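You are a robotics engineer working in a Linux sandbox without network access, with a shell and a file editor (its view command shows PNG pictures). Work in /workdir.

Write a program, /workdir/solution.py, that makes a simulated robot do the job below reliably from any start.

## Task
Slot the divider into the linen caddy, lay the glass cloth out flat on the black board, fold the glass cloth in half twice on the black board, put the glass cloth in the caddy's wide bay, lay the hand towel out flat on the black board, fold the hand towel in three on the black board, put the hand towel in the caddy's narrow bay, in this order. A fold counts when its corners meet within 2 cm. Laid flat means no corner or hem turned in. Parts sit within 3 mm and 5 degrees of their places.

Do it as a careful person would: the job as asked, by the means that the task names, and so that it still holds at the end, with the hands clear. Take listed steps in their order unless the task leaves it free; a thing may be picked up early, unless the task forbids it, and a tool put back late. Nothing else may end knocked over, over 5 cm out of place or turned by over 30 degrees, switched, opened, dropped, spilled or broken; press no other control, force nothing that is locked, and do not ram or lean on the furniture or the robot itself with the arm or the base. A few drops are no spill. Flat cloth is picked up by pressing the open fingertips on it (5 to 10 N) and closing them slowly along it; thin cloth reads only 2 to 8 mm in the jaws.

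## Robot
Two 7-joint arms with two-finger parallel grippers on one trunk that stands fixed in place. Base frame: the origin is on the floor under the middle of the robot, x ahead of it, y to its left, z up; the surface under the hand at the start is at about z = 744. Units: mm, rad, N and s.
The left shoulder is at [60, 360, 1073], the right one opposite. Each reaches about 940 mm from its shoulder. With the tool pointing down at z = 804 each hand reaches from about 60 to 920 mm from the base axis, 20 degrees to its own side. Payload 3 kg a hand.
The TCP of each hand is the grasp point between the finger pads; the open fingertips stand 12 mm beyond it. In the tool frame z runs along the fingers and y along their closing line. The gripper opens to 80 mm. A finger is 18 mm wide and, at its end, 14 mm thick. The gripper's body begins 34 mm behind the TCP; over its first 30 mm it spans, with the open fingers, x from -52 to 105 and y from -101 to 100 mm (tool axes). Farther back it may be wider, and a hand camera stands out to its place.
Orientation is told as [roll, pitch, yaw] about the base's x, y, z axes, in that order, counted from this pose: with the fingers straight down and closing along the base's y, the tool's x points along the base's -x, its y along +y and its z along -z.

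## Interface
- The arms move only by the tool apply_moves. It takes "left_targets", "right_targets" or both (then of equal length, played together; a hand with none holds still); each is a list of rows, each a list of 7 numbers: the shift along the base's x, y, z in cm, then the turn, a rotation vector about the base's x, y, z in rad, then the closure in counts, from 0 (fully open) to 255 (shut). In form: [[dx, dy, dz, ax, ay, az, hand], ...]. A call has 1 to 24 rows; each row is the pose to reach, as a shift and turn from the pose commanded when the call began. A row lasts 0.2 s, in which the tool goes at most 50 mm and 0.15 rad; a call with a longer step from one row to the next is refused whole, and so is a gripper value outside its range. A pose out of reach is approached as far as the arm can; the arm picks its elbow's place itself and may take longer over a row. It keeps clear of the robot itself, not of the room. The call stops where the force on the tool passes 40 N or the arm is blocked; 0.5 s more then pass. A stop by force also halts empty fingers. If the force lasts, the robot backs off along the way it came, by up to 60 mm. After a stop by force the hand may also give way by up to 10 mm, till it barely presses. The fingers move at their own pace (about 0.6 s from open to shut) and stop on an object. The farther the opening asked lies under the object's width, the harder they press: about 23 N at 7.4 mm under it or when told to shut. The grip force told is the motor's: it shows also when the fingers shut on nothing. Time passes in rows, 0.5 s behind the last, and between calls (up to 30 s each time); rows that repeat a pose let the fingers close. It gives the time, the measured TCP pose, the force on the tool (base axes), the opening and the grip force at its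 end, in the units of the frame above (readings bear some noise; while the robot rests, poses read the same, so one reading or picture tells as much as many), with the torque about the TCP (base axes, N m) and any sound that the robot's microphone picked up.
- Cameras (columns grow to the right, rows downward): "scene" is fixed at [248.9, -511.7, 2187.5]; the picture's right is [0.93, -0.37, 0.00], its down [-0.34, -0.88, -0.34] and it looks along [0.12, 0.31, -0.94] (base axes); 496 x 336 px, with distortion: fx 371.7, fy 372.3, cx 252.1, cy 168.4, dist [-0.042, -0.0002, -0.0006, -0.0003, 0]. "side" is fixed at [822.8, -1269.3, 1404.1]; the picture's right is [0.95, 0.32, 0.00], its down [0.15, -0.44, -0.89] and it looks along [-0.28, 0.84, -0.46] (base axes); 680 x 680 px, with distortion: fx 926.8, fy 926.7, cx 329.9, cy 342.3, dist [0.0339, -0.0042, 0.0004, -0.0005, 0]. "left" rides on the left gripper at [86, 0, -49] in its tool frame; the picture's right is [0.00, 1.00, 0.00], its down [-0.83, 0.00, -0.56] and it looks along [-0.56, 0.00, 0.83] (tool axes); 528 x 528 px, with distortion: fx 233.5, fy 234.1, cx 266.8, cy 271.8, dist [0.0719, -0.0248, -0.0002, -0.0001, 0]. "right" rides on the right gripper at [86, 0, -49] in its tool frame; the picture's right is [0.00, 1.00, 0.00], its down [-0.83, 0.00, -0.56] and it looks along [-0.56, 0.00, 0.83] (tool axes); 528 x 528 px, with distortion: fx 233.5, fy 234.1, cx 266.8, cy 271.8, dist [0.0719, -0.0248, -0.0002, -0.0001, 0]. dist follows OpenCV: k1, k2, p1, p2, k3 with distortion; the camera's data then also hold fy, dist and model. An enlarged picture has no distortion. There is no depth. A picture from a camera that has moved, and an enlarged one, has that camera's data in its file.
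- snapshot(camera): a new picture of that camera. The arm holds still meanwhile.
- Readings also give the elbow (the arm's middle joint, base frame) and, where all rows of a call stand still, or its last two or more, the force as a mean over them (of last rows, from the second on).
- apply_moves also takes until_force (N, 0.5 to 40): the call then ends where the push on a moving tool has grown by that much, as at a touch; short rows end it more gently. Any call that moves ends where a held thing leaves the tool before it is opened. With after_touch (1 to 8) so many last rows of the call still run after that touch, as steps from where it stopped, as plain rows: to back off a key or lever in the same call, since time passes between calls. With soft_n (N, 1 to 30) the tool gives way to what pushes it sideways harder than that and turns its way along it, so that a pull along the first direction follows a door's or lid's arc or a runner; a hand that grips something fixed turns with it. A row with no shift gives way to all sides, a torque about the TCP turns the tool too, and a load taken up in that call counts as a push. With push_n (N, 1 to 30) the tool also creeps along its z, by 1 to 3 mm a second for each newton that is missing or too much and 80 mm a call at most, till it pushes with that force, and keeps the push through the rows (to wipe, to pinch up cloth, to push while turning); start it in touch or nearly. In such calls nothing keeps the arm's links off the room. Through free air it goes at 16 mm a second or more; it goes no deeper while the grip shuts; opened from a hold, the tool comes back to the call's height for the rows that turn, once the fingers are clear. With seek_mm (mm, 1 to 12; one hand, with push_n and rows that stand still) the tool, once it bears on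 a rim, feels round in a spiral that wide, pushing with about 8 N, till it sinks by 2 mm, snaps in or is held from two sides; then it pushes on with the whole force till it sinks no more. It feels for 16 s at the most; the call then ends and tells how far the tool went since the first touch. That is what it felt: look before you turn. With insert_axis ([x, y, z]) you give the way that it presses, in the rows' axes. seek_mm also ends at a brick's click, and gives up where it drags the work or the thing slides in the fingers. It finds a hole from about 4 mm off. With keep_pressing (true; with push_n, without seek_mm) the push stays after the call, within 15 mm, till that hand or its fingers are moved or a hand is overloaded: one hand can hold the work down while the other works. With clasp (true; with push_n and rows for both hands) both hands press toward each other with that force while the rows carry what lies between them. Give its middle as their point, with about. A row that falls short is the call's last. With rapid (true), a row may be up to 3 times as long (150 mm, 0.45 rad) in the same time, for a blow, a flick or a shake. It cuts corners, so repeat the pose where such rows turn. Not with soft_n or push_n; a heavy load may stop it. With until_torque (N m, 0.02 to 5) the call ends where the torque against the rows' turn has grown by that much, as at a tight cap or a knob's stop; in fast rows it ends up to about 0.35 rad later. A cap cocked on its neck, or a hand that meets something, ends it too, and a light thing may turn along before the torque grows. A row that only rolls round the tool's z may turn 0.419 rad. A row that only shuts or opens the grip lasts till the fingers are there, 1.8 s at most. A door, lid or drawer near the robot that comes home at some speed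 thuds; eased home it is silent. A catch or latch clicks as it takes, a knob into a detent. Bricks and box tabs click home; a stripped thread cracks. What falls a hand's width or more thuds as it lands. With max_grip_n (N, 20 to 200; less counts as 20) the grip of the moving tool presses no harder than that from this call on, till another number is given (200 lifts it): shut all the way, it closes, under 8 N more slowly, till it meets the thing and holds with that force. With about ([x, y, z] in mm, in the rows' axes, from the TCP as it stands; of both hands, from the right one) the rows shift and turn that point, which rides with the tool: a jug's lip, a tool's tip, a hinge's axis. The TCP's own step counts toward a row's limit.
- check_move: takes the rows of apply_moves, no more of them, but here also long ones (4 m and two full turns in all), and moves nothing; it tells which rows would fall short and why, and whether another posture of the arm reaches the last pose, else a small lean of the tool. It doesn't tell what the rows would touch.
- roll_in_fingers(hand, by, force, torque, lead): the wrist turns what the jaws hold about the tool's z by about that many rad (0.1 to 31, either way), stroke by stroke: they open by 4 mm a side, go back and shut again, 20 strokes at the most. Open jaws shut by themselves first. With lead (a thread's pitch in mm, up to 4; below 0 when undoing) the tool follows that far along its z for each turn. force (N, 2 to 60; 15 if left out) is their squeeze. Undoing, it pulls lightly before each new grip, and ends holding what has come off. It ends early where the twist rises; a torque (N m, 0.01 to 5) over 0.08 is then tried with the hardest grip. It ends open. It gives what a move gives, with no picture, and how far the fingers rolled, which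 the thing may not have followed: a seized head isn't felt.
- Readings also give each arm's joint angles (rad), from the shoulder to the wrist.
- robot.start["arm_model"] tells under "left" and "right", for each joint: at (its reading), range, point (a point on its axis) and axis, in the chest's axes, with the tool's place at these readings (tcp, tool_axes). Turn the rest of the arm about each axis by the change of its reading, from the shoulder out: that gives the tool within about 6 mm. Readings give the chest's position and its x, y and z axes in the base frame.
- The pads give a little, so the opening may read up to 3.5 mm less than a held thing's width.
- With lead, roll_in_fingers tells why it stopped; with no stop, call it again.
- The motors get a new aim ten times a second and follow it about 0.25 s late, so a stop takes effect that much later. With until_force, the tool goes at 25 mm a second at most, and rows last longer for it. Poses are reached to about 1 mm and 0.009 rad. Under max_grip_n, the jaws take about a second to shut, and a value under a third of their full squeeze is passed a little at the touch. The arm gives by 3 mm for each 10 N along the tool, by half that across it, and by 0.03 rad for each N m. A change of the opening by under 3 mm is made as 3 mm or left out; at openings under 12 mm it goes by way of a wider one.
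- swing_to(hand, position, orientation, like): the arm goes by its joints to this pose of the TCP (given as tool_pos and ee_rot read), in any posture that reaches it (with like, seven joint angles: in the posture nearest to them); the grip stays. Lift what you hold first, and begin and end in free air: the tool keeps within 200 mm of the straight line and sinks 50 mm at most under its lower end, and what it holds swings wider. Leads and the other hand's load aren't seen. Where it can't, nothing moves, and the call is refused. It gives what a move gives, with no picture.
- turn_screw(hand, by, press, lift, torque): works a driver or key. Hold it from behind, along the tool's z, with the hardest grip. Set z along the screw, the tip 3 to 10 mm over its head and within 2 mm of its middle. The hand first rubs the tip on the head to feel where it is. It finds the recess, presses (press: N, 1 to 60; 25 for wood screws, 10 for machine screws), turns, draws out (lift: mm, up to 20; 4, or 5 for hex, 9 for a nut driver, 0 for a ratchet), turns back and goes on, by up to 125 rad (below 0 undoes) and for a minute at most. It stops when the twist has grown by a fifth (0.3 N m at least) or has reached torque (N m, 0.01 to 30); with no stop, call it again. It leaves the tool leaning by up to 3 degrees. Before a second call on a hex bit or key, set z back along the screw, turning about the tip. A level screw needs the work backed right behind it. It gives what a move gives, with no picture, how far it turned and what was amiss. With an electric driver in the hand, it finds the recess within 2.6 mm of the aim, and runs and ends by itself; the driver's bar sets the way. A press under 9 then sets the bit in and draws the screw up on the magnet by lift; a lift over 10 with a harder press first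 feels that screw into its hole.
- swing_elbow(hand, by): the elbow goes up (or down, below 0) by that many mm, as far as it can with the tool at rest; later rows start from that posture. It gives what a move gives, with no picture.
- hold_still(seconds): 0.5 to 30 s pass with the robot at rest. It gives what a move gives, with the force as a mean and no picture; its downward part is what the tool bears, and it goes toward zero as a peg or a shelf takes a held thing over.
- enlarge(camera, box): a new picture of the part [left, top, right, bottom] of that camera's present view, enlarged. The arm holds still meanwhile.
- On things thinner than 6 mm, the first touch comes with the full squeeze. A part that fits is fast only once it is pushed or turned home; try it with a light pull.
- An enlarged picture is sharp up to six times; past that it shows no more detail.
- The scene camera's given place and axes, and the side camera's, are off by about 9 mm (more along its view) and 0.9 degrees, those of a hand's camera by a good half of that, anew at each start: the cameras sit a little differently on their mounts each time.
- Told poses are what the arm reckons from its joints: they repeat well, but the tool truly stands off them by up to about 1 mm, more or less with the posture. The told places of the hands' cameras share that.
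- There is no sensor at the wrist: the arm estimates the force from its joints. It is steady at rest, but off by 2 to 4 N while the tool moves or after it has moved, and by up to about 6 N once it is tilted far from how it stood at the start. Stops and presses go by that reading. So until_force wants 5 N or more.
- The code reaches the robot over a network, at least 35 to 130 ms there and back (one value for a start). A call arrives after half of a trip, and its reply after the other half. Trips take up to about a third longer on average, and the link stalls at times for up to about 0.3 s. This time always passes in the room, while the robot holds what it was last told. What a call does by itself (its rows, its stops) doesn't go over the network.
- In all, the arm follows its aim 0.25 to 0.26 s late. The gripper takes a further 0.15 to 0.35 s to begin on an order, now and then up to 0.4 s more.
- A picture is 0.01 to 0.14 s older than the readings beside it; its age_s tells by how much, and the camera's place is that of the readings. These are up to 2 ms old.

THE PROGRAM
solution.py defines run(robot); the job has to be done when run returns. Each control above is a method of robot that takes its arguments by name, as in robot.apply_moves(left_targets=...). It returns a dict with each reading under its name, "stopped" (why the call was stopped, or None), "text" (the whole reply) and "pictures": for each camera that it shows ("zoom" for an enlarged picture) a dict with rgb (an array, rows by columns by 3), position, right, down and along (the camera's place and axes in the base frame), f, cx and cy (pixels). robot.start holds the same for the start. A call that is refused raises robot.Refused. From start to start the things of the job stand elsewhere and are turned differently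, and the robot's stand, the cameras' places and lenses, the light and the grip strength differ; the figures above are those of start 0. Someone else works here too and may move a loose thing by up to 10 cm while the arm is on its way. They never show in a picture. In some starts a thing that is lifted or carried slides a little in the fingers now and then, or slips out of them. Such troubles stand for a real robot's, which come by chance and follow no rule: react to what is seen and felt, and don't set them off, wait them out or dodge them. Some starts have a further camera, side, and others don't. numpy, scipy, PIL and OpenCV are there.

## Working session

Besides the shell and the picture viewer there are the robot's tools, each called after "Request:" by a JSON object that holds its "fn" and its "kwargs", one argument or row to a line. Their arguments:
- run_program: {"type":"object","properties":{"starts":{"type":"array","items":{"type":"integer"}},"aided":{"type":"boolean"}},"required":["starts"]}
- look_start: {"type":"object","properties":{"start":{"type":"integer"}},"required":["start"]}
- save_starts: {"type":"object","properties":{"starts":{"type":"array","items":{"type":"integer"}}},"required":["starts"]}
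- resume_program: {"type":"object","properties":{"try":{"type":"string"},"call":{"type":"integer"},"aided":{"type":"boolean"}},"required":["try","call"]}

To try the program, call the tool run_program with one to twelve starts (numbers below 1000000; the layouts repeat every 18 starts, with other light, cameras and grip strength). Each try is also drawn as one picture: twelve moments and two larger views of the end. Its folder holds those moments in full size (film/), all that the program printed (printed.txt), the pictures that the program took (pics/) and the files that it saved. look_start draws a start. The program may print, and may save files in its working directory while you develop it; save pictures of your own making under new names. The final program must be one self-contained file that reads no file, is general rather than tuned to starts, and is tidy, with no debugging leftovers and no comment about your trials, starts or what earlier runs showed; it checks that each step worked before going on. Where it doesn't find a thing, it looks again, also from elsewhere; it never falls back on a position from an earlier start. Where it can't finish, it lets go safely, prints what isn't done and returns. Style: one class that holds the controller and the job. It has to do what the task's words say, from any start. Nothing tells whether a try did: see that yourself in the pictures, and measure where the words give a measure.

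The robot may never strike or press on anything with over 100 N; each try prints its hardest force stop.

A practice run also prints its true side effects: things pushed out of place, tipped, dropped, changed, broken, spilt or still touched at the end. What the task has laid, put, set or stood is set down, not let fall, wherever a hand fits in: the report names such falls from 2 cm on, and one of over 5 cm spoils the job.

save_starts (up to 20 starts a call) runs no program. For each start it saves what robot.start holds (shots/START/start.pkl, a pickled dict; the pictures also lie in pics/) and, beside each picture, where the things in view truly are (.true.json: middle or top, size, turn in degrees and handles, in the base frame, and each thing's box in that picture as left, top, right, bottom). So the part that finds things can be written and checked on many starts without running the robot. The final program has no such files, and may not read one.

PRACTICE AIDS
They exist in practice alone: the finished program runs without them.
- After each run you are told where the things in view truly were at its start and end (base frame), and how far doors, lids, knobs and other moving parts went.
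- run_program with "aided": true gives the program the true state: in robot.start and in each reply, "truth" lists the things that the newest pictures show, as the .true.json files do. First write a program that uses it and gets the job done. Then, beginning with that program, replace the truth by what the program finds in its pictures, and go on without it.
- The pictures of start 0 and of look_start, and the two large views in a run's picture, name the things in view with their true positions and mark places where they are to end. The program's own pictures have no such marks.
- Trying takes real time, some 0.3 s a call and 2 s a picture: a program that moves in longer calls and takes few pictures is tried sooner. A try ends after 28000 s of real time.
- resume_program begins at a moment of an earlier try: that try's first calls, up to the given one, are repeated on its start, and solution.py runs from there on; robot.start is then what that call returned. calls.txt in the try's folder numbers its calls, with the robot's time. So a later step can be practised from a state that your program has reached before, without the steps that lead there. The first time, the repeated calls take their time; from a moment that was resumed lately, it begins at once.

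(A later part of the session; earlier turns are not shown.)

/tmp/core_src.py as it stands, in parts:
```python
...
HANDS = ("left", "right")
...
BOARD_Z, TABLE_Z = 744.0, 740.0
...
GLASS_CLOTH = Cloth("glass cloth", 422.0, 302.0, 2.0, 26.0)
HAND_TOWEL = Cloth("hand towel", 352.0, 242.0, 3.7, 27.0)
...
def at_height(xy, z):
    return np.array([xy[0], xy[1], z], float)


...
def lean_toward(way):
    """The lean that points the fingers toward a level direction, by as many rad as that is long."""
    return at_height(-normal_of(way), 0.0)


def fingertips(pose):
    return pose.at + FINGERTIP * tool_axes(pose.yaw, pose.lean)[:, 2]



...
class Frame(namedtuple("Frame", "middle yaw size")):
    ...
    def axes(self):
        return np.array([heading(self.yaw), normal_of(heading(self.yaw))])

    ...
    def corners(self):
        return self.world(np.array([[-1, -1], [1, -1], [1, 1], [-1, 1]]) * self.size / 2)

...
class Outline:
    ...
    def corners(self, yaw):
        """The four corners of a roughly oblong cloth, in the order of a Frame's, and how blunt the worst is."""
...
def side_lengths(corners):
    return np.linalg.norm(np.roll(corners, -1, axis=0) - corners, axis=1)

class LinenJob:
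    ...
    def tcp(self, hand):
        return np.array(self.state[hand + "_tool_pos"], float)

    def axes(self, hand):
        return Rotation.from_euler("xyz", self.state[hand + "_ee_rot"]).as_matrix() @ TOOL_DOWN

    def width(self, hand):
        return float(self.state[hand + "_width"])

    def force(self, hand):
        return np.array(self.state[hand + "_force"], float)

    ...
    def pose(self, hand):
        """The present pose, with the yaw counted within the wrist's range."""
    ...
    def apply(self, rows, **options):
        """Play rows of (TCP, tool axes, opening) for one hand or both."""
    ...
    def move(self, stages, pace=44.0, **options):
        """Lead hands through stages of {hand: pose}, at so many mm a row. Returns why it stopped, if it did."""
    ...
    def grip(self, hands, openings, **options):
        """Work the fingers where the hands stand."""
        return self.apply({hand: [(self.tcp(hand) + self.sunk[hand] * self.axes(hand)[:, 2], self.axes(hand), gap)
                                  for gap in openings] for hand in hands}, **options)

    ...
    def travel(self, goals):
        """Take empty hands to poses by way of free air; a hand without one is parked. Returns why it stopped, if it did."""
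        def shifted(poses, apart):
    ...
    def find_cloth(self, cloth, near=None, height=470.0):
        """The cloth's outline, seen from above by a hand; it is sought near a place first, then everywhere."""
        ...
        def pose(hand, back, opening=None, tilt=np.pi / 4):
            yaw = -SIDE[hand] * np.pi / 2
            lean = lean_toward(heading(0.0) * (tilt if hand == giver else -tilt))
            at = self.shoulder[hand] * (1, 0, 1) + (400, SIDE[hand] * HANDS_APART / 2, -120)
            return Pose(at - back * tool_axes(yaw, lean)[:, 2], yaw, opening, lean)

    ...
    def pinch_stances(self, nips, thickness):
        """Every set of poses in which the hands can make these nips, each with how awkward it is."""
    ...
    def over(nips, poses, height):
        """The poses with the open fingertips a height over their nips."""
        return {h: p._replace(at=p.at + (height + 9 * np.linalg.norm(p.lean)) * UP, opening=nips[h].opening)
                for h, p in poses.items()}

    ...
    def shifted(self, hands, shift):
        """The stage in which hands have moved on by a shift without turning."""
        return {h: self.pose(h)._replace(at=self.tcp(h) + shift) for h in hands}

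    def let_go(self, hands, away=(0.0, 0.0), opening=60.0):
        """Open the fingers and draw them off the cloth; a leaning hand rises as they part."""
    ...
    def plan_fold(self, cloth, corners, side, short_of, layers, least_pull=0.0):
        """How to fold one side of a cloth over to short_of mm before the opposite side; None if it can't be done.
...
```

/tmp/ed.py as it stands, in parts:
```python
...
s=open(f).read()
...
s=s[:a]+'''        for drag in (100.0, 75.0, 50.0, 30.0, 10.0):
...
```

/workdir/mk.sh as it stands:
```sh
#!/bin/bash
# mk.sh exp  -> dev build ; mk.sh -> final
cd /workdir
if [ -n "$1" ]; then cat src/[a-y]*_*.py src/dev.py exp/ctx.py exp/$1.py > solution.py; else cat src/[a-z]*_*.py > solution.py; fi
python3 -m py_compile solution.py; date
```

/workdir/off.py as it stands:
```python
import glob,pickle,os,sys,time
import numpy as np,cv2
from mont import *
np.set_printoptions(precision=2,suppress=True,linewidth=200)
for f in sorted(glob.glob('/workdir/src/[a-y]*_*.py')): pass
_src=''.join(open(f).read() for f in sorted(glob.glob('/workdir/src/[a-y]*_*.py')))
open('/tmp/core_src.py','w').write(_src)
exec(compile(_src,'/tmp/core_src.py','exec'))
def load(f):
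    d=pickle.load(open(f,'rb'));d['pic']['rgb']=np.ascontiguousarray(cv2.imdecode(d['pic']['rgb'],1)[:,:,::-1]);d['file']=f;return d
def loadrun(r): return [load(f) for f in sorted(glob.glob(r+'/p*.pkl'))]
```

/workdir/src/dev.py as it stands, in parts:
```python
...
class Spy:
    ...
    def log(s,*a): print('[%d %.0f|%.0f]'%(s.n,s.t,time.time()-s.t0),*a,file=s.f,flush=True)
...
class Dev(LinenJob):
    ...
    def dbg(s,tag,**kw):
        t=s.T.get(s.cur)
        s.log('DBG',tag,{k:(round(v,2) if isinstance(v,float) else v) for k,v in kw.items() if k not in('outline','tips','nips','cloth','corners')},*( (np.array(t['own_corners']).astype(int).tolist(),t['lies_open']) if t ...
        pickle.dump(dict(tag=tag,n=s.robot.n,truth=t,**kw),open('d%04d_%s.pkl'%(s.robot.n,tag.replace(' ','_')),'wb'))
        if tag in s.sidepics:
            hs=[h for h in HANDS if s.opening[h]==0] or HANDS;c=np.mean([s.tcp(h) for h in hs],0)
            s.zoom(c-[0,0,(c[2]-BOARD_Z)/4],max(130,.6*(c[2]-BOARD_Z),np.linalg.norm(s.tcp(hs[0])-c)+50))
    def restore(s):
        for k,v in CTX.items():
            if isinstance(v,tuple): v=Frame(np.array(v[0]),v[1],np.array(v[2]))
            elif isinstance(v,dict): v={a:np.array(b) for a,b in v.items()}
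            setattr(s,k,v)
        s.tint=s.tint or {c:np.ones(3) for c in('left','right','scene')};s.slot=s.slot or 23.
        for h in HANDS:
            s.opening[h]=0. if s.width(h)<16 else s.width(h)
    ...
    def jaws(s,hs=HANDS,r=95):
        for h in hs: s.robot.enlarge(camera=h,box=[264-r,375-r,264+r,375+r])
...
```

```bash
cd /workdir && cat src/e_pinch.py src/f_spread.py
```

```text
    # ------------------------------------------------------------------ pinching cloth

    def surface(self, nip):
        """The height of what lies under the higher of the two fingers."""
        return self.level(nip.fingers(), 9.0)

    def nips(self, cloth, outline, tip, toward=None):
        """The ways to pinch a tip of the cloth; toward is where the other hand will hold it."""
        inward = unit(tip.edges[0] + tip.edges[1])
        nips = []
        if tip.square > 0.4:
            for along, across in (tip.edges, tip.edges[::-1]):
                nips.append(Nip.at_edge(tip.at + HEM_INSET * along, across, cloth.bite, cloth.layer)._replace(cost=tip.misses))
        for skew in (0.0, 0.4, -0.4, 0.8, -0.8):
            closing = heading(angle_of(inward) + np.pi / 2 + skew)
            cost = 0.5 * abs(skew) + 1.3 * (tip.square > 0.4)
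            for depth in (32.0, 24.0):
                low, high = outline.span(tip.at + depth * inward, closing)
                if high - low < 68:
                    at = tip.at + depth * inward + (low + high) / 2 * closing
                    nips.append(Nip(at, closing, min(high - low + 24, 80.0), 0.0, cost + 0.5 * tip.misses))
                    break
            if high - low > 50:
                nips.append(Nip(tip.at + 36 * inward, closing, 54.0, 0.0, cost + 0.3))
        for nip in nips:
            crowded = self.heap is not None and self.heap.outside(nip.fingers()).min() < 8
            yield nip._replace(cost=nip.cost + 2.0 * crowded + (0.0 if toward is None else 0.9 * abs(nip.closing @ toward) ** 2))

    def pinch_stances(self, nips, thickness):
        """Every set of poses in which the hands can make these nips, each with how awkward it is."""
        points = {h: at_height(nip.at, self.surface(nip) + thickness) for h, nip in nips.items()}
        dips = {h: lean_toward(nip.dip * nip.closing) for h, nip in nips.items()}
        for yaws in product(*(self.yaws(h, nip.at, angle_of(nip.closing) - np.pi / 2) for h, nip in nips.items())):
            poses = self.stance(points, dict(zip(nips, yaws)), dips)
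            if poses:
                yield sum(nips[h].cost + 2 * np.linalg.norm(poses[h].lean - dips[h]) for h in nips), poses

    def holds(self, hand):
        return self.opening[hand] == 0 and self.width(hand) > 0.45

    @staticmethod
    def over(nips, poses, height):
        """The poses with the open fingertips a height over their nips."""
        return {h: p._replace(at=p.at + (height + 9 * np.linalg.norm(p.lean)) * UP, opening=nips[h].opening)
                for h, p in poses.items()}

    def pinch(self, nips, poses, slack, lift):
        """Press the open fingertips down, from slack mm over the poses on, close them along the cloth and lift.

        Returns whether every hand holds; if not, all have let go again.
        """
        self.move([self.over(nips, poses, slack + 12), self.over(nips, poses, slack)], 30.0)
        self.apply({h: [(self.tcp(h), self.axes(h), gap) for gap in [nips[h].opening] * int(3 + slack / 3) + [0.0, 0.0]]
                    for h in poses}, push_n=PINCH_PUSH)
        if max(map(self.width, poses)) > 25:
            self.grip(poses, [0.0])
        self.log("pinched", [(h, nips[h].dip > 0, fingertips(self.pose(h))[2] - self.surface(nips[h]), self.width(h), self.state[h + "_finger_force"], self.force(h)[2]) for h in poses])
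        self.move([self.shifted(poses, lift)])
        self.log("lifted", [self.width(h) for h in poses])
        if all(map(self.holds, poses)):
            return True
        if any(map(self.holds, poses)):
            self.move([{h: self.pose(h)._replace(at=poses[h].at + at_height(-8 * nips[h].closing * (nips[h].dip > 0), 6))
                        for h in poses}])
        self.let_go(poses)
        return False

    def shifted(self, hands, shift):
        """The stage in which hands have moved on by a shift without turning."""
        return {h: self.pose(h)._replace(at=self.tcp(h) + shift) for h in hands}

    def let_go(self, hands, away=(0.0, 0.0), opening=60.0):
        """Open the fingers and draw them off the cloth; a leaning hand rises as they part."""
        rise = max(abs(self.axes(h)[2, 1]) for h in hands) * opening / 2
        if rise > 3:
            self.grip(hands, [max(map(self.width, hands)) + 14])
            self.move([self.shifted(hands, at_height(0.5 * np.asarray(away), rise))])
        self.grip(hands, [opening])
        self.move([self.shifted(hands, at_height(away, height)) for height in (28, 110)])

    # ------------------------------------------------------------------ spreading

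    def room(self, xy, overhang=25.0):
        """How far points are from the caddy, the other cloth and from hanging too far over the table's edge."""
        gaps = [overhang - self.table.outside(xy), self.caddy.outside(xy)]
        return np.min(gaps + [self.heap.outside(xy)] if self.heap else gaps, axis=0)

    def strain(self, hand, xy):
        """How far points on the table lie outside the ring in which a hand works upright."""
        span = np.linalg.norm(xy - self.shoulder[hand][:2], axis=-1)
        return np.maximum(span - 760, 0) + np.maximum(305 - span, 0)

    def pair_strain(self, left, right):
        """The same for both hands at once, and how far each is in the way of the other's arm."""
        total = 0.0
        for hand, own, other in (("left", left, right), ("right", right, left)):
            arm = own - self.shoulder[hand][:2]
            wrist = own - 220 * arm / np.linalg.norm(arm, axis=-1, keepdims=True)
            total += self.strain(hand, own) + 0.5 * np.maximum(190 - np.linalg.norm(other - wrist, axis=-1), 0)
        return total

    def plan_place(self, depth, width):
        """Where to lay a sheet: its first side leads away from the robot, and each hand reaches its two corners.

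        Laid lengthwise it has to fit the board; laid crosswise, one of its ends should suit both hands.
        """
        ticks = np.arange(-200, 201, 5.0)
        middles = self.board.world(np.stack(np.meshgrid(ticks, ticks), -1).reshape(-1, 1, 2))
        best = None
        for turned in np.arange(-14, 17) * 0.05:
            sheet = Frame(np.zeros(2), self.board.yaw + turned, np.array([depth, width]))
            corners = middles + sheet.corners()
            grips = middles + sheet._replace(size=sheet.size - (16, 2 * HEM_INSET)).corners()
            rim = np.concatenate([corners, (corners + np.roll(corners, 1, axis=1)) / 2], axis=1)
            overhang = self.board.outside(corners)
            room = np.concatenate([self.room(rim), self.room(corners[:, ::3] - 60 * sheet.axes[0], np.inf) + 30], axis=1)
            strain = np.concatenate([self.strain("right", grips[:, :2]), self.strain("left", grips[:, 2:])], axis=1)
            cost = ((strain ** 2).sum(axis=1) / 80 + 0.3 * np.maximum(60 - room, 0).max(axis=1)
                    + 0.03 * np.linalg.norm(middles[:, 0] - self.board.middle, axis=1))
            if depth > width:
                cost += (0.02 * np.maximum(overhang + 35, 0) ** 2 + 10 * np.maximum(overhang + 18, 0)).sum(axis=1) + 30 * abs(turned)
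            else:
                cost += 0.002 * (np.maximum(overhang + 25, 0) ** 2).sum(axis=1) + 2 * np.maximum(50 - room, 0).sum(axis=1)
                cost += np.min([self.pair_strain(grips[:, a], grips[:, a ^ 1]) for a in range(4)], axis=0) + 8 * abs(turned)
            if best is None or cost.min() < best[0]:
                best = cost.min(), sheet._replace(middle=middles[np.argmin(cost), 0])
        return best[1]

    def plan_trail(self, hand, length):
        """Where one hand starts and ends drawing the cloth out, so that each end comes to lie by one hand."""
        ticks = np.arange(-300, 301, 20.0)
        middles = self.board.world(np.stack(np.meshgrid(ticks, ticks), -1).reshape(-1, 1, 2))
        best = None
        for turned in np.arange(0, 8) * 0.1:
            way = SIDE[hand] * normal_of(heading(self.board.yaw + turned))
            line = middles + np.linspace(-length / 2, length / 2, 7)[:, None] * way
            start = line[:, 0] - 70 * way
            cost = (self.strain(hand, line[:, -1]) + self.strain(OTHER[hand], line[:, 0])
                    + 3 * np.maximum(np.linalg.norm(start - self.shoulder[hand][:2], axis=1) - 840, 0)
                    + np.maximum(150 - self.room(line), 0).sum(axis=1) / 2 + np.maximum(50 - self.room(start), 0)
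                    + 0.2 * np.linalg.norm(middles[:, 0] - self.board.middle, axis=1) + 20 * turned)
            k = np.argmin(cost)
            if best is None or cost[k] < best[0]:
                best = cost[k], start[k], line[k, -1]
        return best[1:]

    def set_down(self, hands, away=(0.0, 0.0)):
        """Lower what the hands still hold to the table, then let go."""
        if any(self.holds(h) and self.tcp(h)[2] > BOARD_Z + 60 for h in hands):
            self.move([{h: Pose(at_height(self.tcp(h), RIM_Z - 10)) for h in hands}], 35.0)
        self.let_go(hands, away)

    def trail(self, cloth, hand):
        """Lift the cloth by the tip that a hand holds and draw it out, so that a corner trails; returns where to."""
        length = np.hypot(cloth.long, cloth.short) - 20
        start, end = self.plan_trail(hand, length)
        top, pose = BOARD_Z + length + 20, self.pose(hand)
        twist = np.clip(pose.yaw - self.bearing(hand, pose.at), -1.2, 1.2)
        points = [at_height(0.8 * pose.at[:2] + 0.2 * start, top - 100), at_height(start, top), at_height(start, top - 40),
                  at_height(end + 0.15 * (start - end), BOARD_Z + 70), at_height(end, BOARD_Z + 22)]
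        self.move([{hand: Pose(at, self.bearing(hand, at) + twist)} for at in points], 42.0)
        self.set_down([hand], 15 * unit(end - start))
        return end + unit(start - end) * length / 2

    def plan_single(self, cloth, outline, tips):
        """How one hand best takes the tip that is likeliest a corner: the tip, its nip and the pose."""
        options = [((0.4 + tip.square + 0.5 * (tip.angle < 1.3) + 0.003 * np.linalg.norm(tip.at - outline.middle))
                    * np.exp(-0.3 * tip.misses - 0.25 * cost - 0.03 * abs(poses[hand].yaw - self.bearing(hand, tip.at))
                             - 0.002 * self.strain(hand, self.board.middle)), [tip], {hand: nip}, poses)
                   for tip in tips for nip in self.nips(cloth, outline, tip) for hand in HANDS
                   for cost, poses in self.pinch_stances({hand: nip}, cloth.layer)]
        if not options:
            raise Trouble("no part of the %s can be pinched" % cloth.name)
        return max(options, key=lambda option: option[0])[1:]

    def held_stance(self, points, yaws):
        """A stance for hands that hold cloth, with yaws as near to the wanted ones as the wrists allow."""
        twists = {h: SIDE[h] * (yaws[h] - self.bearing(h, points[h])) for h in points}
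        return self.stance(points, {h: yaws[h] + SIDE[h] * (np.clip(twists[h], YAW_RANGE[0] + 0.05, YAW_RANGE[1] - 0.05) - twists[h])
                                    for h in points})

    def plan_hang(self, poses, stretch, place):
        """The stages from two pinches up till the cloth hangs free, those that lay it on a place, and their cost.

        It is laid away from the robot, and dragged a little as it touches, which turns its lowest hem out.
        """
        first = {h: fingertips(poses[h])[:2] for h in HANDS}
        centre, across = (first["left"] + first["right"]) / 2, first["left"] - first["right"]
        swing = wrap(place.yaw + np.pi / 2 - angle_of(across))
        drop, end = place.size[0] - HEM_LIP, place.size[0] / 2 - HEM_LIP

        def stage(middle, z, share=1.0):
            half = (np.linalg.norm(across) + share * stretch) / 2 * heading(angle_of(across) + share * swing)
            return self.held_stance({h: at_height(middle + SIDE[h] * half, BOARD_Z + z) for h in HANDS},
                                    {h: poses[h].yaw + share * swing for h in HANDS})

        for drag in (100.0, 75.0, 50.0, 30.0, 10.0):
            touch = end - drop - drag - 10
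            start = place.world([(touch - 25, SIDE[h] * place.size[1] / 2) for h in HANDS])
            if (start[:, 0].min() > 215 and all(np.linalg.norm(xy - self.shoulder[h][:2]) > 240 for h, xy in zip(HANDS, start))
                    and stage(start.mean(axis=0), drop + 30) and stage(place.world((touch, 0)), drop)):
                break
        up = [stage(centre + share * (start.mean(axis=0) - centre), rise * (drop + 30), share)
              for share, rise in ((0.0, 0.25), (0.15, 0.65), (0.4, 0.9), (0.7, 1.0), (1.0, 1.0))]
        down = [stage(place.world((x, 0)), z)
                for x, z in ((touch, drop), (touch + 45 + drag, drop - 45), (end - 45, 36), (end, 7))]
        if not all(up + down):
            return None, None, np.inf
        wrung = max(abs(poses[h].yaw + swing - last[h].yaw) for h in HANDS for last in down)
        return up, down, 1.5 * wrung + 0.3 * abs(swing) + (100 - drag) / 200

    def plan_pair(self, cloth, outline, tips, length, place):
        """How to hang the cloth by two tips that are at most a length apart, and lay it on a place; or None."""
        choices = []
        for left, right in (tips, tips[::-1]):
            across = unit(left.at - right.at)
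            if abs(wrap(angle_of(across) - np.pi / 2)) < 2.0:
                choices += [({"left": a, "right": b}, across) for a in self.nips(cloth, outline, left, -across)
                            for b in self.nips(cloth, outline, right, across)]
        slack = np.clip(length - np.linalg.norm(tips[0].at - tips[1].at), 0, 15)
        best = None
        for nips, across in sorted(choices, key=lambda choice: sum(nip.cost for nip in choice[0].values())):
            if best and sum(nip.cost for nip in nips.values()) > best.cost - 0.3:
                break
            gathered = sum(0.3 * nip.opening * abs(nip.closing @ across) for nip in nips.values())
            for cost, poses in self.pinch_stances(nips, cloth.layer):
                if best is None or cost < best.cost:
                    up, down, awkward = self.plan_hang(poses, slack - gathered, place)
                    cost += awkward + max(60 - self.arm_gap(poses), 0) / 40
                    if up and (best is None or cost < best.cost):
                        best = Hang(cost, tips, nips, poses, up, down, place)
        return best

    def hang_out(self, cloth, plan):
        """Lift the cloth by the two tips that the hands hold and lay it down; returns where it is then."""
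        if not self.move(plan.up) and all(map(self.holds, HANDS)):
            self.dbg("taut")
            self.move(plan.down, 34.0)
        holding = [h for h in HANDS if self.holds(h)]
        if len(holding) == 1 and self.tcp(holding[0])[2] > TRAVEL_Z:
            self.move([{OTHER[holding[0]]: self.rest_pose(OTHER[holding[0]])}])
            return self.trail(cloth, holding[0])
        where = (self.tcp("left") + self.tcp("right"))[:2] / 2 - 0.45 * plan.place.size[0] * plan.place.axes[0]
        self.log("laid", plan.place, [(self.width(h), np.linalg.norm(self.pose(h).lean)) for h in HANDS])
        self.set_down(HANDS, 12 * plan.place.axes[0])
        return where if holding else None

    def flat_corners(self, cloth, outline):
        """The cloth's corners if it lies flat with all its corners and hems out, else None."""
        corners, blunt = outline.corners(self.board.yaw)
        sides = side_lengths(corners)
        errors = sides - np.roll([cloth.long, cloth.short] * 2, int(sides[0] < sides[1]))
        skew = np.linalg.norm(corners[0] - corners[2]) - np.linalg.norm(corners[1] - corners[3])
        self.log("flat?", errors, skew, blunt, outline.strays(corners), outline.area / cloth.long / cloth.short, self.board.outside(outline.points).max())
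        if (-15 < errors.min() and errors.max() < 22 and abs(skew) < 20 and blunt < 7 and outline.strays(corners) < 18
                and outline.area > 0.95 * cloth.long * cloth.short):
            return corners
        return None

    def likely_hems(self, cloth, outline, tips):
        """Pairs of tips that a whole, uncovered hem seems to join: (likelihood, the two tips, the hem's length)."""
        oblong = outline.area > 0.72 * cloth.long * cloth.short

        def corner_like(tip):
            least = 0.6 if tip.angle < 1.4 else 0.35 if tip.angle < 1.8 else 0.25 if oblong else 0.08
            return (least + (1 - least) * tip.square) * np.exp(-0.3 * tip.misses)

        for one, two in combinations(tips, 2):
            for length in (cloth.short, cloth.long):
                error = np.linalg.norm(one.at - two.at) - length
                leeway = 25 if error > 0 else 25 + 18 * (2 - one.square - two.square)
                odds = corner_like(one) * corner_like(two) * np.exp(-(error / leeway) ** 2)
                if odds > 0.02:
                    shown = trace_edge(outline.view, one.at, two.at, BOARD_Z + cloth.layer, 8)[1]
                    odds *= np.exp(-np.sum(~shown) / 6)
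                    if odds > (0.02 if oblong else 0.1):
                        yield odds, (one, two), length

    def best_hang(self, cloth, outline, pairs):
        """The most promising way to hang the cloth, of pairs as likely_hems gives them; or None."""
        places, best = {}, (0.0, None)
        for odds, tips, length in sorted(pairs, key=lambda pair: -pair[0]):
            if odds > best[0]:
                if length not in places:
                    places[length] = self.plan_place(cloth.long if length == cloth.short else cloth.short, min(length, cloth.long + 50))
                plan = self.plan_pair(cloth, outline, tips, length, places[length])
                self.log("option", odds, [t.at for t in tips], length, plan and plan.cost)
                if plan and odds * np.exp(-0.15 * plan.cost) > best[0]:
                    best = odds * np.exp(-0.15 * plan.cost), plan
        return best[1]

    def spread(self, cloth, near=None):
        """Lay a cloth out flat on the board, where it can be folded; returns the plan of the first fold.

        A heap is drawn out by one tip and then stretched between its two ends, which bares a hem. Hung by the
        corners of a bare hem, the cloth falls open; the last time, that is a short hem.
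        """
        shunned, trailed, most_open, stalled = [], False, 0.0, 0
        for attempt in range(self.tries):
            outline = self.find_cloth(cloth, near)
            corners = self.flat_corners(cloth, outline)
            tips = [tip._replace(misses=sum(count for at, count in shunned if np.linalg.norm(tip.at - at) < 60))
                    for tip in outline.tips()]
            self.dbg("look", outline=outline.points, tips=[(t.at, unit(t.edges[0] + t.edges[1]), t.square) for t in tips], cloth=cloth.name)
            if corners is not None and self.board.outside(outline.points).max() < 0:
                plan = self.plan_first_fold(cloth, corners)
                if plan:
                    return plan
            share = outline.area / (cloth.long * cloth.short)
            stalled = 0 if share > min(1.05 * most_open, 0.8) else stalled + 1
            most_open = max(most_open, share)
            pairs = [(odds * (1.0 if length == cloth.short else 0.5), pair, length)
                     for odds, pair, length in self.likely_hems(cloth, outline, tips) if stalled < 2]
            if trailed:
                ends = sorted(combinations(tips, 2), key=lambda p: -np.linalg.norm(p[0].at - p[1].at) - 25 * (p[0].square + p[1].square))
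                pairs += [(odds, pair, np.hypot(cloth.long, cloth.short)) for odds, pair in zip((0.2, 0.12), ends)]
            hang = self.best_hang(cloth, outline, pairs)
            tried, nips, poses = hang[1:4] if hang else self.plan_single(cloth, outline, tips)
            self.dbg("pair", nips={h: tuple(n) for h, n in nips.items()})
            if self.travel(self.over(nips, poses, 70)) or not self.pinch(nips, poses, 4.0 if share > 0.7 else 9.0,
                                                                         (30 if hang else 100) * UP):
                shunned, near = shunned + [(tip.at, 1.0) for tip in tried], outline.middle
            elif hang:
                shunned, near, trailed = [(at, 0.4) for at in hang.place.corners()[1:3]], self.hang_out(cloth, hang), False
            else:
                shunned, near, trailed, most_open = [], self.trail(cloth, *nips), True, 0.0
        raise Trouble("the %s would not lie flat" % cloth.name)
```

```bash
cd /workdir && cat src/g_fold.py src/h_stow.py exp/e13.py exp/ctx.py ctx.py
```

```text
    # ------------------------------------------------------------------ folding

    def fold_descent(self, goals, way, rise, z, yaws):
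        """The stages that bring the held corners down on their goals from over the fold."""
        return [self.stance({h: at_height(goals[h] - (HEM_LIP + back * rise) * way, z + up * rise) for h in HANDS}, yaws)
                for back, up in ((0.95, 0.9), (0.35, 0.45), (0.0, 0.0))]

    def plan_fold(self, cloth, corners, side, short_of, layers, least_pull=0.0):
        """How to fold one side of a cloth over to short_of mm before the opposite side; None if it can't be done.

        Where reach calls for it, the lifted cloth is pulled back by some way before it is laid over.
        """
        ends = np.roll(corners, -side, axis=0)
        way = unit(ends[2] + ends[3] - ends[0] - ends[1])
        length = (ends[2] + ends[3] - ends[0] - ends[1]) @ way / 2
        rise = (length - short_of) / 2 - HEM_LIP
        z = BOARD_Z + 2 * layers * cloth.layer + 5
        best = None
        for order in ((0, 1), (1, 0)):
            moving, fixed = ({h: ends[k if held else 3 - k] for h, k in zip(HANDS, order)} for held in (True, False))
            across = unit(moving["left"] - moving["right"])
            if abs(wrap(angle_of(across) - 1.25)) > 1.7:
                continue
            nips = {h: Nip.at_edge(moving[h] - SIDE[h] * (HEM_INSET + 8 * (layers - 1)) * across, unit(fixed[h] - moving[h]),
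                                   cloth.bite + 6 * (layers - 1), layers * cloth.layer) for h in HANDS}
            aside = {h: (nips[h].at - moving[h]) @ normal_of(way) * normal_of(way) for h in HANDS}
            for cost, poses in self.pinch_stances(nips, layers * cloth.layer):
                yaws = {h: poses[h].yaw for h in HANDS}
                cost += 0.1 * sum(SIDE[h] * heading(yaws[h]) @ across for h in HANDS)
                for pull in np.arange(least_pull, rise + HEM_LIP, 25.0):
                    if best and cost + pull / 150 > best.cost:
                        break
                    far = {h: fixed[h] - (PINCH_DRAW + pull) * way for h in HANDS}
                    lifted = 0.45 * rise - pull if pull else 0.7 * rise
                    stages = [self.stance({h: at_height(nips[h].at + lifted * way, z + 0.85 * rise) for h in HANDS}, yaws)]
                    stages += self.fold_descent({h: far[h] - (short_of + 3 * (layers - 1)) * way + aside[h] for h in HANDS}, way, rise, z, yaws)
                    if all(stages):
                        total = cost + pull / 150 + 2 * sum(np.linalg.norm(p.lean) for p in stages[-1].values())
                        if best is None or total < best.cost:
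                            after = [at - back * way for at in far.values() for back in (0, (length + short_of) / 2)]
                            best = Fold(total, nips, poses, stages, far, way, Frame.around(after, angle_of(way)))
        return best

    def plan_second_fold(self, cloth, corners):
        """The best second fold; the corners are those of a Frame whose first side runs the way of the first fold."""
        sides, layers = ((0, 2), 2) if cloth is GLASS_CLOTH else ((1,), 1)
        plans = [self.plan_fold(cloth, corners, side, 0.0, layers) for side in sides]
        return min(filter(None, plans), key=lambda plan: plan.cost, default=None)

    def plan_first_fold(self, cloth, corners):
        """The best fold across a flat cloth's length that a second one can follow; None if there is none."""
        short_of = 0.0 if cloth is GLASS_CLOTH else cloth.long / 3 + 5
        options = []
        for side, pull in product(np.argsort(side_lengths(corners))[:2], (0.0, 50.0, 100.0, 150.0)):
            first = self.plan_fold(cloth, corners, side, short_of, 1, pull)
            second = first and self.plan_second_fold(cloth, first.after.corners())
            self.log("first fold?", side, pull, first and first.cost, second and second.cost)
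            if second:
                options.append((first.cost + second.cost, first))
        return min(options, key=lambda option: option[0])[1] if options else None

    def corner_shift(self, hand, cloth, expected):
        """How far from where it is expected a hand's camera sees a corner of the cloth; None if it sees none."""
        view = self.picture(hand)
        outline = Outline.find(view, cloth, self.table, self.caddy)
        if outline is None:
            return None
        shifts = [tip.at - expected for tip in outline.tips() if 1.1 < tip.angle < 2.0
                  and view.shows(tip.at + 12 * np.array([heading(a) for a in range(6)]), BOARD_Z).all()]
        return min((s for s in shifts if np.linalg.norm(s) < 45), key=np.linalg.norm, default=None)

    def fold(self, cloth, plan):
        """Carry two corners over; from the top of their way, look again where they are to go.

        Returns False if it hasn't taken them up.
        """
        if self.travel(self.over(plan.nips, plan.poses, 70)):
            return False
        self.dbg("fold hover", nips={h: tuple(n) for h, n in plan.nips.items()}, seen=[self.corner_shift(h, cloth, plan.nips[h].at) for h in HANDS])
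        if not self.pinch(plan.nips, plan.poses, 4.0, at_height(8 * plan.way, 25)):
            return False
        self.move(plan.stages[:2], 25.0)
        shifts = {h: self.corner_shift(h, cloth, plan.far[h]) for h in HANDS}
        self.dbg("fold top", shifts=shifts, far=plan.far)
        seen = [shift for shift in shifts.values() if shift is not None]
        shift = at_height(np.mean(seen, axis=0) if seen else np.zeros(2), 0.0)
        self.move([{h: pose._replace(at=pose.at + shift) for h, pose in stage.items()} for stage in plan.stages[2:]], 22.0)
        self.dbg("fold down", at=[fingertips(self.pose(h)) for h in HANDS], way=plan.way, w=[self.width(h) for h in HANDS])
        self.set_down(HANDS, 12 * plan.way)
        return True

    def measure(self, cloth, frame):
        """The outline and the corners of a folded cloth that lies about a footprint."""
        outline = self.find_cloth(cloth, frame.middle, 380.0)
        corners, blunt = outline.corners(frame.yaw)
        self.dbg("look", outline=outline.points, cloth=cloth.name, sides=side_lengths(corners), blunt=blunt, corners=corners.round().tolist())
        return outline, corners

    # ------------------------------------------------------------------ stowing

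    def bay(self, cloth):
        """The floor of the wide bay for the glass cloth, of the narrow one for the towel."""
        side = np.sign(self.slot) * (-1 if cloth is GLASS_CLOTH else 1)
        inner = CADDY_SIZE / 2 - CADDY_WALL
        near, far = self.slot + side * DIVIDER_SIZE[1] / 2, side * inner[1]
        return Frame(self.caddy.world((0, (near + far) / 2)), self.caddy.yaw, np.array([2 * inner[0], abs(far - near)]))

    def plan_carry(self, hand, packet, thickness, bay, depth=40.0, gap=18.0):
        """How to take a folded cloth by one end and lay it along a bay: the nip, its poses and the stages."""
        tail = packet.size[0] - depth
        options = []
        for out, way in product((packet.axes[0], -packet.axes[0]), (bay.axes[0], -bay.axes[0])):
            nip = Nip.at_edge(packet.middle + packet.size[0] / 2 * out, -out, depth, thickness, gap)
            foot = bay.middle - (packet.size[0] / 2 + 12) * way
            path = [(nip.at - 0.45 * tail * out, BOARD_Z + 0.75 * tail, 0.0), (nip.at - 0.8 * tail * out, RIM_Z + tail + 25, 0.0),
                    (foot + 20 * way, RIM_Z + tail + 25, 1.0), (foot + 20 * way, CADDY_FLOOR_Z + tail - 10, 1.0),
                    (foot + (tail - 40) * way, CADDY_FLOOR_Z + 55, 1.0), (foot + tail * way, CADDY_FLOOR_Z + thickness + 4, 1.0)]
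            for (cost, poses), laps in product(self.pinch_stances({hand: nip}, thickness), (-1, 0, 1)):
                swing = wrap(angle_of(way) - angle_of(out)) + 2 * np.pi * laps
                stages = [self.stance({hand: at_height(xy, z)}, {hand: poses[hand].yaw + share * swing}) for xy, z, share in path]
                if all(stages):
                    cost += 0.15 * abs(swing) + sum(np.linalg.norm(stage[hand].lean) for stage in stages + stages[-1:] * 3) / 2
                    options.append((cost, {hand: nip}, poses, stages, way))
        return min(options, key=lambda option: option[0], default=None)
class Exp(Dev):
    sidepics=('fold down','taut','carry');tries=9
    def stow(s,c,o):
      for i in range(2):
        P=Frame.around(o.points);P=P.facing(P.yaw+np.pi/2*np.argmax(P.size));h='right'
        v=(34.,46.)[s.k//2%2];cost,nips,poses,st,way=s.plan_carry(h,P,c.layer*(4 if c is GLASS_CLOTH else 3),s.bay(c),v)
        s.log('stow',v,cost,way,P);s.dbg('pair',nips={h:tuple(nips[h])})
        s.travel(s.over(nips,poses,70))
        if s.pinch(nips,poses,6.,at_height(8*nips[h].closing,25)):
            s.jaws([h]);s.move(st[:2],30.);s.dbg('carry',w=s.width(h));s.move(st[2:3],30.);s.move(st[3:],22.);s.dbg('carry',w=s.width(h));s.let_go([h],10*way)
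            s.look(h,s.bay(c).middle,330);s.dbg('stowed');return
        o=s.measure(c,P)[0]
    def main(s):
        s.find_workplace()
        s.fit_divider()
        c=HAND_TOWEL if s.k%2 else GLASS_CLOTH;s.cur=c.name
        if s.k%2: s.heap=Frame(np.array(s.T['glass cloth']['centre'][:2]),0.,np.array([200.,230]))
        for i in range(3):
            p=s.spread(c);s.tries=3
            if s.fold(c,p):break
        for i in range(3):
            o,C=s.measure(c,p.after);q=s.plan_second_fold(c,C)
            if s.fold(c,q):break
        s.stow(c,s.measure(c,q.after)[0])
        s.travel({})

CTX={'mount': {'left': [1.8048841473931134, 0.4121925948591235, -10.321852247710716, -0.010691754234279092, -0.0022681710537846432, -0.0002845590642661865], 'right': [-0.2797942119757629, -1.1027764001109477, -9.646848249430628, -0.0010334064818142501, 0.004721463287983903, 0.0006459659864927419]}, 'tint': {'left': [0.976306676864624, 1.0291262865066528, 0.9959826469421387], 'right': [0.9487065076828003, 1.0254038572311401, 1.030176043510437], 'scene': [0.9494487047195435, 1.0267266035079956, 1.0279730558395386]}, 'table': ([639.5413448596128, -376.5643475868261], 0.001165808900046573, [685.0, 1390.0]), 'board': ([575.9407387967829, -323.3448557566174], 0.001165808900046573, [522.7177814192368, 442.95192844607965]), 'caddy': ([478.7881115469991, -756.9390198383328], 0.002752771161489692, [306.0, 374.0]), 'slot': 23.0, 'heap': None}
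# ctx.py run call : calibration of an earlier run as a literal for resumed experiments
import sys,glob,pickle,numpy as np
fs=[f for f in sorted(glob.glob('runs/%s/p*.pkl'%sys.argv[1])) if int(f[-8:-4])<=int(sys.argv[2])]
e=pickle.load(open(fs[-1],'rb'))['extra']
def L(v):
    if isinstance(v,dict):return {k:L(x) for k,x in v.items()}
    if isinstance(v,tuple):return tuple(L(x) for x in v)
    return np.asarray(v).tolist() if v is not None else None
open('exp/ctx.py','w').write('\nCTX=%r\n'%L(e));print(list(e))
```

```bash
cd /workdir && cat v.sh lg.sh; grep -n "" runs/022_start33/log.txt | sed -n 14,60p | cut -c1-260; cat ov.py | head -50; ls runs | tail -20
```

```text
#!/bin/bash
sed -i "s/^VAR=.*/VAR=$2/" exp/$1.py; ./mk.sh $1
#!/bin/bash
# lg.sh run pattern width
for d in $(ls -d /workdir/runs/$1 | sort -V); do echo "== $(basename $d)"; grep -E -e "$2" $d/log.txt | sed 's/array//g; s/np.float64//g; s/Frame//g; s/  */ /g; s/\(\.[0-9][0-9]\)[0-9]*/\1/g; s/(\[/[/g; s/\])/]/g' | cut -c1-${3:-160}; done
14:[47 70|167] DBG look {} [[546, 149, 741], [544, 69, 761], [598, 175, 741], [450, 274, 741]] 0.14
15:[47 70|167] DBG pair {} [[546, 149, 741], [544, 69, 761], [598, 175, 741], [450, 274, 741]] 0.14
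16:[50 79|206] pinched [('right', True, np.float64(9.808758888050534), 1.7, 29.4, np.float64(9.3))]
17:[51 81|219] lifted [1.7]
18:[58 94|341] untwist left 134.82835137011546 [0.059, -0.623, -0.724, 2.494, -0.429, 1.176, -0.393]
19:[59 96|344] untwisted [-0.759, -0.463, 0.009, 2.519, 0.003, 1.082, -0.75]
20:[59 96|344] flat? [-276.7   72.2 -166.8    5.5] 73.99216071037415 15.633495634100553 48.83843485757108 0.4199446630553588 157.02933346909137
21:[59 96|344] DBG look {} [[564, 47, 743], [732, 119, 742], [631, -68, 745], [625, -319, 753]] 0.38
22:[59 96|345] option 0.2 [array([ 627.1, -326.1]), array([713., 155.])] 518.9296676814691 2.6711231166941607
23:[59 96|345] DBG pair {} [[564, 47, 743], [732, 119, 742], [631, -68, 745], [625, -319, 753]] 0.38
24:[62 106|410] pinched [('left', False, np.float64(7.400887987895999), 2.5, 29.4, np.float64(6.4)), ('right', True, np.float64(2.5116141260729137), 1.4, 28.9, np.float64(6.8))]
25:[63 107|422] lifted [2.5, 1.4]
26:[64 111|461] DBG taut {} [[273, -64, 832], [315, 41, 1027], [236, -253, 812], [304, -402, 1063]] 0.25
27:[67 115|501] laid Frame(middle=array([ 526.1, -182.5]), yaw=np.float64(-3.554226027727304e-05), size=array([302., 472.])) [(2.5, np.float64(0.005830945463630234)), (1.4, np.float64(0.007280105402151525))]
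28:[74 122|527] flat? [  23.2   65.9  -19.4 -236.8] 4.72261017768119 11.226165991023045 51.660993327418836 0.623418959406818 60.12252769995857
29:[74 122|527] DBG look {} [[433, -64, 748], [634, 51, 741], [386, -242, 755], [645, -415, 751]] 0.58
30:[74 122|528] option 0.4261057946888904 [array([ 648.4, -419. ]), array([ 385.3, -243.2])] 302.0 2.4163163759371775
31:[74 122|528] DBG pair {} [[433, -64, 748], [634, 51, 741], [386, -242, 755], [645, -415, 751]] 0.58
32:[77 132|560] pinched [('left', True, np.float64(1.8082130629621815), 0.0, 22.9, np.float64(6.0)), ('right', True, np.float64(3.787868325008958), 0.0, 22.5, np.float64(7.2))]
33:[78 133|566] lifted [0.0, 0.0]
34:[83 140|580] flat? [  23.9   68.2  -18.7 -237.7] 5.051679483751855 11.607354604053667 51.89428042036504 0.6265693205752089 60.48578674455362
35:[83 140|580] DBG look {} [[433, -64, 748], [634, 51, 741], [385, -241, 751], [644, -418, 751]] 0.58
36:[83 140|581] option 0.26913206205681156 [array([674.2,  58.3]), array([432.6, -64.1])] 302.0 0.9122469958616198
37:[83 140|581] DBG pair {} [[433, -64, 748], [634, 51, 741], [385, -241, 751], [644, -418, 751]] 0.58
38:[86 153|634] pinched [('left', False, np.float64(-2.499946000040495), 5.6, 5.4, np.float64(6.6)), ('right', True, np.float64(2.5074991575402237), 0.0, 22.7, np.float64(6.7))]
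39:[87 154|642] lifted [5.3, 0.0]
40:[93 160|670] flat? [  24.5   68.7  -26.1 -234.8] 1.0777152723286463 9.055867116449107 51.63927803167982 0.6225836325488564 65.77078547205073
41:[93 160|670] DBG look {} [[438, -61, 748], [654, 39, 741], [385, -240, 751], [644, -418, 751]] 0.58
42:[93 160|670] DBG pair {} [[438, -61, 748], [654, 39, 741], [385, -240, 751], [644, -418, 751]] 0.58
43:[96 168|688] pinched [('right', True, np.float64(2.610582444243505), 0.0, 22.7, np.float64(2.5))]
44:[97 169|693] lifted [0.0]
45:[102 173|705] flat? [  24.8   70.5  -23.9 -235.8] 4.012037992593491 9.201836721970292 51.474503985384416 0.6238773875013588 65.92220076278184
46:[102 173|705] DBG look {} [[438, -62, 748], [654, 39, 741], [385, -240, 751], [644, -418, 751]] 0.58
47:[102 173|705] DBG pair {} [[438, -62, 748], [654, 39, 741], [385, -240, 751], [644, -418, 751]] 0.58
48:[105 180|722] pinched [('right', True, np.float64(8.311907840327422), 3.9, 29.0, np.float64(7.3))]
49:[106 181|734] lifted [2.0]
50:[113 194|851] flat? [-278.7    9.3 -180.7    1.9] 38.21971184336695 7.342532080609058 69.17074694506464 0.36736093950579946 52.72161471275635
51:[113 194|851] DBG look {} [[517, -48, 749], [549, -3, 748], [800, -324, 752], [604, -172, 745]] 0.35
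52:[113 194|852] option 0.2 [array([ 803.5, -327.8]), array([569.4,  52. ])] 518.9296676814691 0.7521772491792358
53:[113 194|852] DBG pair {} [[517, -48, 749], [549, -3, 748], [800, -324, 752], [604, -172, 745]] 0.35
54:[116 202|883] STOPPED stopped in row 7 (right hand): the force on the tool passed its limit at 40 N (the readings are from after the stop); the commanded pose is now the measured one
55:[116 202|883] pinched [('left', True, np.float64(2.8106363965820265), 2.5, 28.9, np.float64(1.7)), ('right', False, np.float64(1.400047999935964), 3.1, 14.2, np.float64(1.6))]
56:[117 203|895] lifted [2.5, 2.8]
57:[118 207|947] DBG taut {} [[254, -4, 976], [271, -50, 882], [308, -407, 1065], [316, -298, 808]] 0.22
58:[120 211|1024] laid Frame(middle=array([ 526.1, -182.5]), yaw=np.float64(-3.554226027727304e-05), size=array([302., 472.])) [(2.5, np.float64(0.001)), (2.8, np.float64(0.004123104978855209))]
59:[125 216|1065] flat? [ -33.4   32.8  -95.9 -162.8] -11.11154380667648 3.601786715819254 73.80599828863237 0.48507263550102814 40.70147864634632
60:[125 216|1065] DBG look {} [[562, -7, 751], [481, -42, 749], [663, -414, 752], [442, -308, 745]] 0.46
from off import *
# ov.py out run [tags] : plan-view overlays of each look
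def overlay(run,dfile,size=420,reach=300):
    d=pickle.load(open(dfile,'rb'));n=d['n']
    fs=[f for f in sorted(glob.glob(run+'/p*.pkl')) if int(f[-8:-4])<=n]
    p=load(fs[-1]);cam=p['cam'];v=View(p['pic'],p['extra']['mount'].get(cam))
    mid=Frame.around(d['outline']).middle if d.get('outline') is not None else d['middle']
    step=2*reach/size
    pl=Plan(v,mid,reach,BOARD_Z+2,step)
    im=np.ascontiguousarray((pl.rgb*pl.seen[...,None])[::-1,::-1].astype(np.uint8))
    N=im.shape[0]
    P=lambda xy:(int(round(N-1-(xy[1]-pl.origin[1])/step)),int(round(N-1-(xy[0]-pl.origin[0])/step)))
    if d.get('outline') is not None:
        for q in d['outline'][::3]: cv2.circle(im,P(q),0,(0,255,0),-1)
    for at,inw,tr,*_ in d.get('tips',[]):
        cv2.line(im,P(at),P(at+20*inw),(255,255,0),1);cv2.putText(im,'%.1f'%tr,P(at-12*inw),0,.4,(255,255,0),1)
    if d.get('truth'):
        for i,c in enumerate(d['truth']['own_corners']):
            q=v.on_level(v.pixels(np.array(c[:2]),c[2]),BOARD_Z+2)
            cv2.circle(im,P(q),4,(255,0,255),1);cv2.putText(im,'ABCD'[i],P(q+(4,-4)),0,.45,(255,0,255),1)
    for f in glob.glob(run+'/d%04d_*.pkl'%n):
        e=pickle.load(open(f,'rb'))
        for h,ps in (e.get('nips') or {}).items():
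            c=ps[1]*ps[2]/2
            cv2.line(im,P(ps[0][:2]-c),P(ps[0][:2]+c),(0,255,255) if h=='left' else (255,128,0),2)
    return im
if __name__=='__main__':
    ims=[];lab=[]
    for run in ['runs/%s_start%s'%(sys.argv[3],k) for k in sys.argv[4:]]:
        for f in sorted(glob.glob(run+'/d*_look.pkl')):
            ims.append(overlay(run,f,int(sys.argv[2])));lab.append(run.split('start')[-1]+':'+f[-13:-9].lstrip('0'))
    save('view/a.png',montage(ims,int(sys.argv[1]),1,lab))
014_start6
015_start6
016_start6
017_start6
018_start6
019_start6
020_start8
021_start0
022_start18
022_start19
022_start21
022_start22
022_start23
022_start24
022_start26
022_start27
022_start28
022_start32
022_start33
022_start34
```

```bash
cd /workdir && cat > exp/e14.py <<'EOF'
VAR=0
class Exp(Dev):
    def main(s):
        s.restore();c=(GLASS_CLOTH,HAND_TOWEL)[VAR];s.cur=c.name
        near=s.board.middle
        for dip,push in [((0.0,7),(0.02,7),(0.04,7),(0.06,7),(-0.02,7),(0.01,10),(0.01,5)),((0.0,7),(0.03,7),(0.06,7),(0.09,7),(-0.02,7))][VAR]:
            o=s.find_cloth(c,near);C,b=o.corners(s.board.yaw);s.log('sides',side_lengths(C),b)
            s.dbg('look',outline=o.points)
            p=s.plan_fold(c,C,3,0.,1)
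            nips={h:n._replace(dip=dip) for h,n in p.nips.items()}
            poses=min(s.pinch_stances(nips,c.layer),key=lambda o:sum(abs(o[1][h].yaw-p.poses[h].yaw) for h in HANDS))[1]
            s.dbg('pair',nips={h:tuple(n) for h,n in nips.items()})
            s.travel(s.over(nips,poses,70));s.move([s.over(nips,poses,16),s.over(nips,poses,4)],30.)
            tq=lambda:[round(float(np.array(s.state[h+'_ft_torque'])@lean_toward(nips[h].closing)),3) for h in HANDS]
            ln=lambda:[round(float(s.pose(h).lean@lean_toward(nips[h].closing)),3) for h in HANDS]
            zz=lambda:[round(float(fingertips(s.pose(h))[2]-BOARD_Z),1) for h in HANDS]
            ff=lambda:[s.force(h)[2] for h in HANDS]
            s.log('X hover',dip,push,tq(),ln(),zz(),np.array(ff()))
            s.apply({h:[(s.tcp(h),s.axes(h),nips[h].opening)]*5 for h in HANDS},push_n=push)
            s.log('X press',tq(),ln(),zz(),np.array(ff()))
            s.grip(HANDS,[0.,0.],push_n=push)
            s.log('X shut',tq(),ln(),zz(),np.array(ff()),[s.width(h) for h in HANDS])
            s.move([s.shifted(HANDS,at_height(8*p.way,25))]);s.log('X lifted',[s.width(h) for h in HANDS]);s.jaws();s.dbg('held',at=[fingertips(s.pose(h)) for h in HANDS])
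            s.move([s.shifted(HANDS,at_height(-8*p.way,-21))]);s.let_go(HANDS,-12*p.way)
        o=s.find_cloth(c,near);s.dbg('look',outline=o.points)
EOF
python3 ctx.py 022_start27 137 && ./mk.sh e14
```

```text
['mount', 'tint', 'table', 'board', 'caddy', 'slot', 'heap']
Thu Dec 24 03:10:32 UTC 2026
```

Request:
{"fn": "resume_program", "kwargs": {
  "try": "022_start27",
  "call": 137,
  "aided": true
}}

```text
start 27: the program ran to its end; ended at 393 s after 97 calls; force stops 3, the hardest at 40 N; side effects: none; picture: runs/023_start27/film.png
truly, at the start (base frame, mm): divider middle [741.0, -730.0, 766.0], turned 18.0 degrees; glass cloth middle [471.0, 39.0, 774.0], its own corners [[492.0, 18.0, 741.0], [493.0, -76.0, 757.0], [534.0, 0.0, 755.0], [405.0, 177.0, 741.0]], 16% lying open; black board top [575.0, -322.0, 744.0], turned -90.0 degrees; caddy's wide bay top [480.0, -836.0, 746.0], turned -90.0 degrees; hand towel middle [689.0, 56.0, 761.0], its own corners [[715.0, 52.0, 743.0], [744.0, -43.0, 765.0], [772.0, 33.0, 761.0], [710.0, 181.0, 746.0]], 31% lying open; caddy's narrow bay top [480.0, -651.0, 746.0], turned -90.0 degrees; linen caddy middle [480.0, -755.0, 767.0], turned -90.0 degrees
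truly, at the end (base frame, mm): divider middle [479.0, -733.0, 772.0], turned 90.0 degrees; glass cloth middle [481.0, -354.0, 746.0], its own corners [[721.0, -465.0, 746.0], [653.0, -165.0, 753.0], [278.0, -241.0, 730.0], [320.0, -544.0, 745.0]], 93% lying open; black board top [575.0, -322.0, 744.0], turned -90.0 degrees; caddy's wide bay top [478.0, -836.0, 746.0], turned -90.0 degrees; hand towel middle [689.0, 56.0, 761.0], its own corners [[715.0, 52.0, 743.0], [744.0, -43.0, 765.0], [772.0, 33.0, 761.0], [710.0, 181.0, 746.0]], 31% lying open; caddy's narrow bay top [478.0, -651.0, 746.0], turned -90.0 degrees
```

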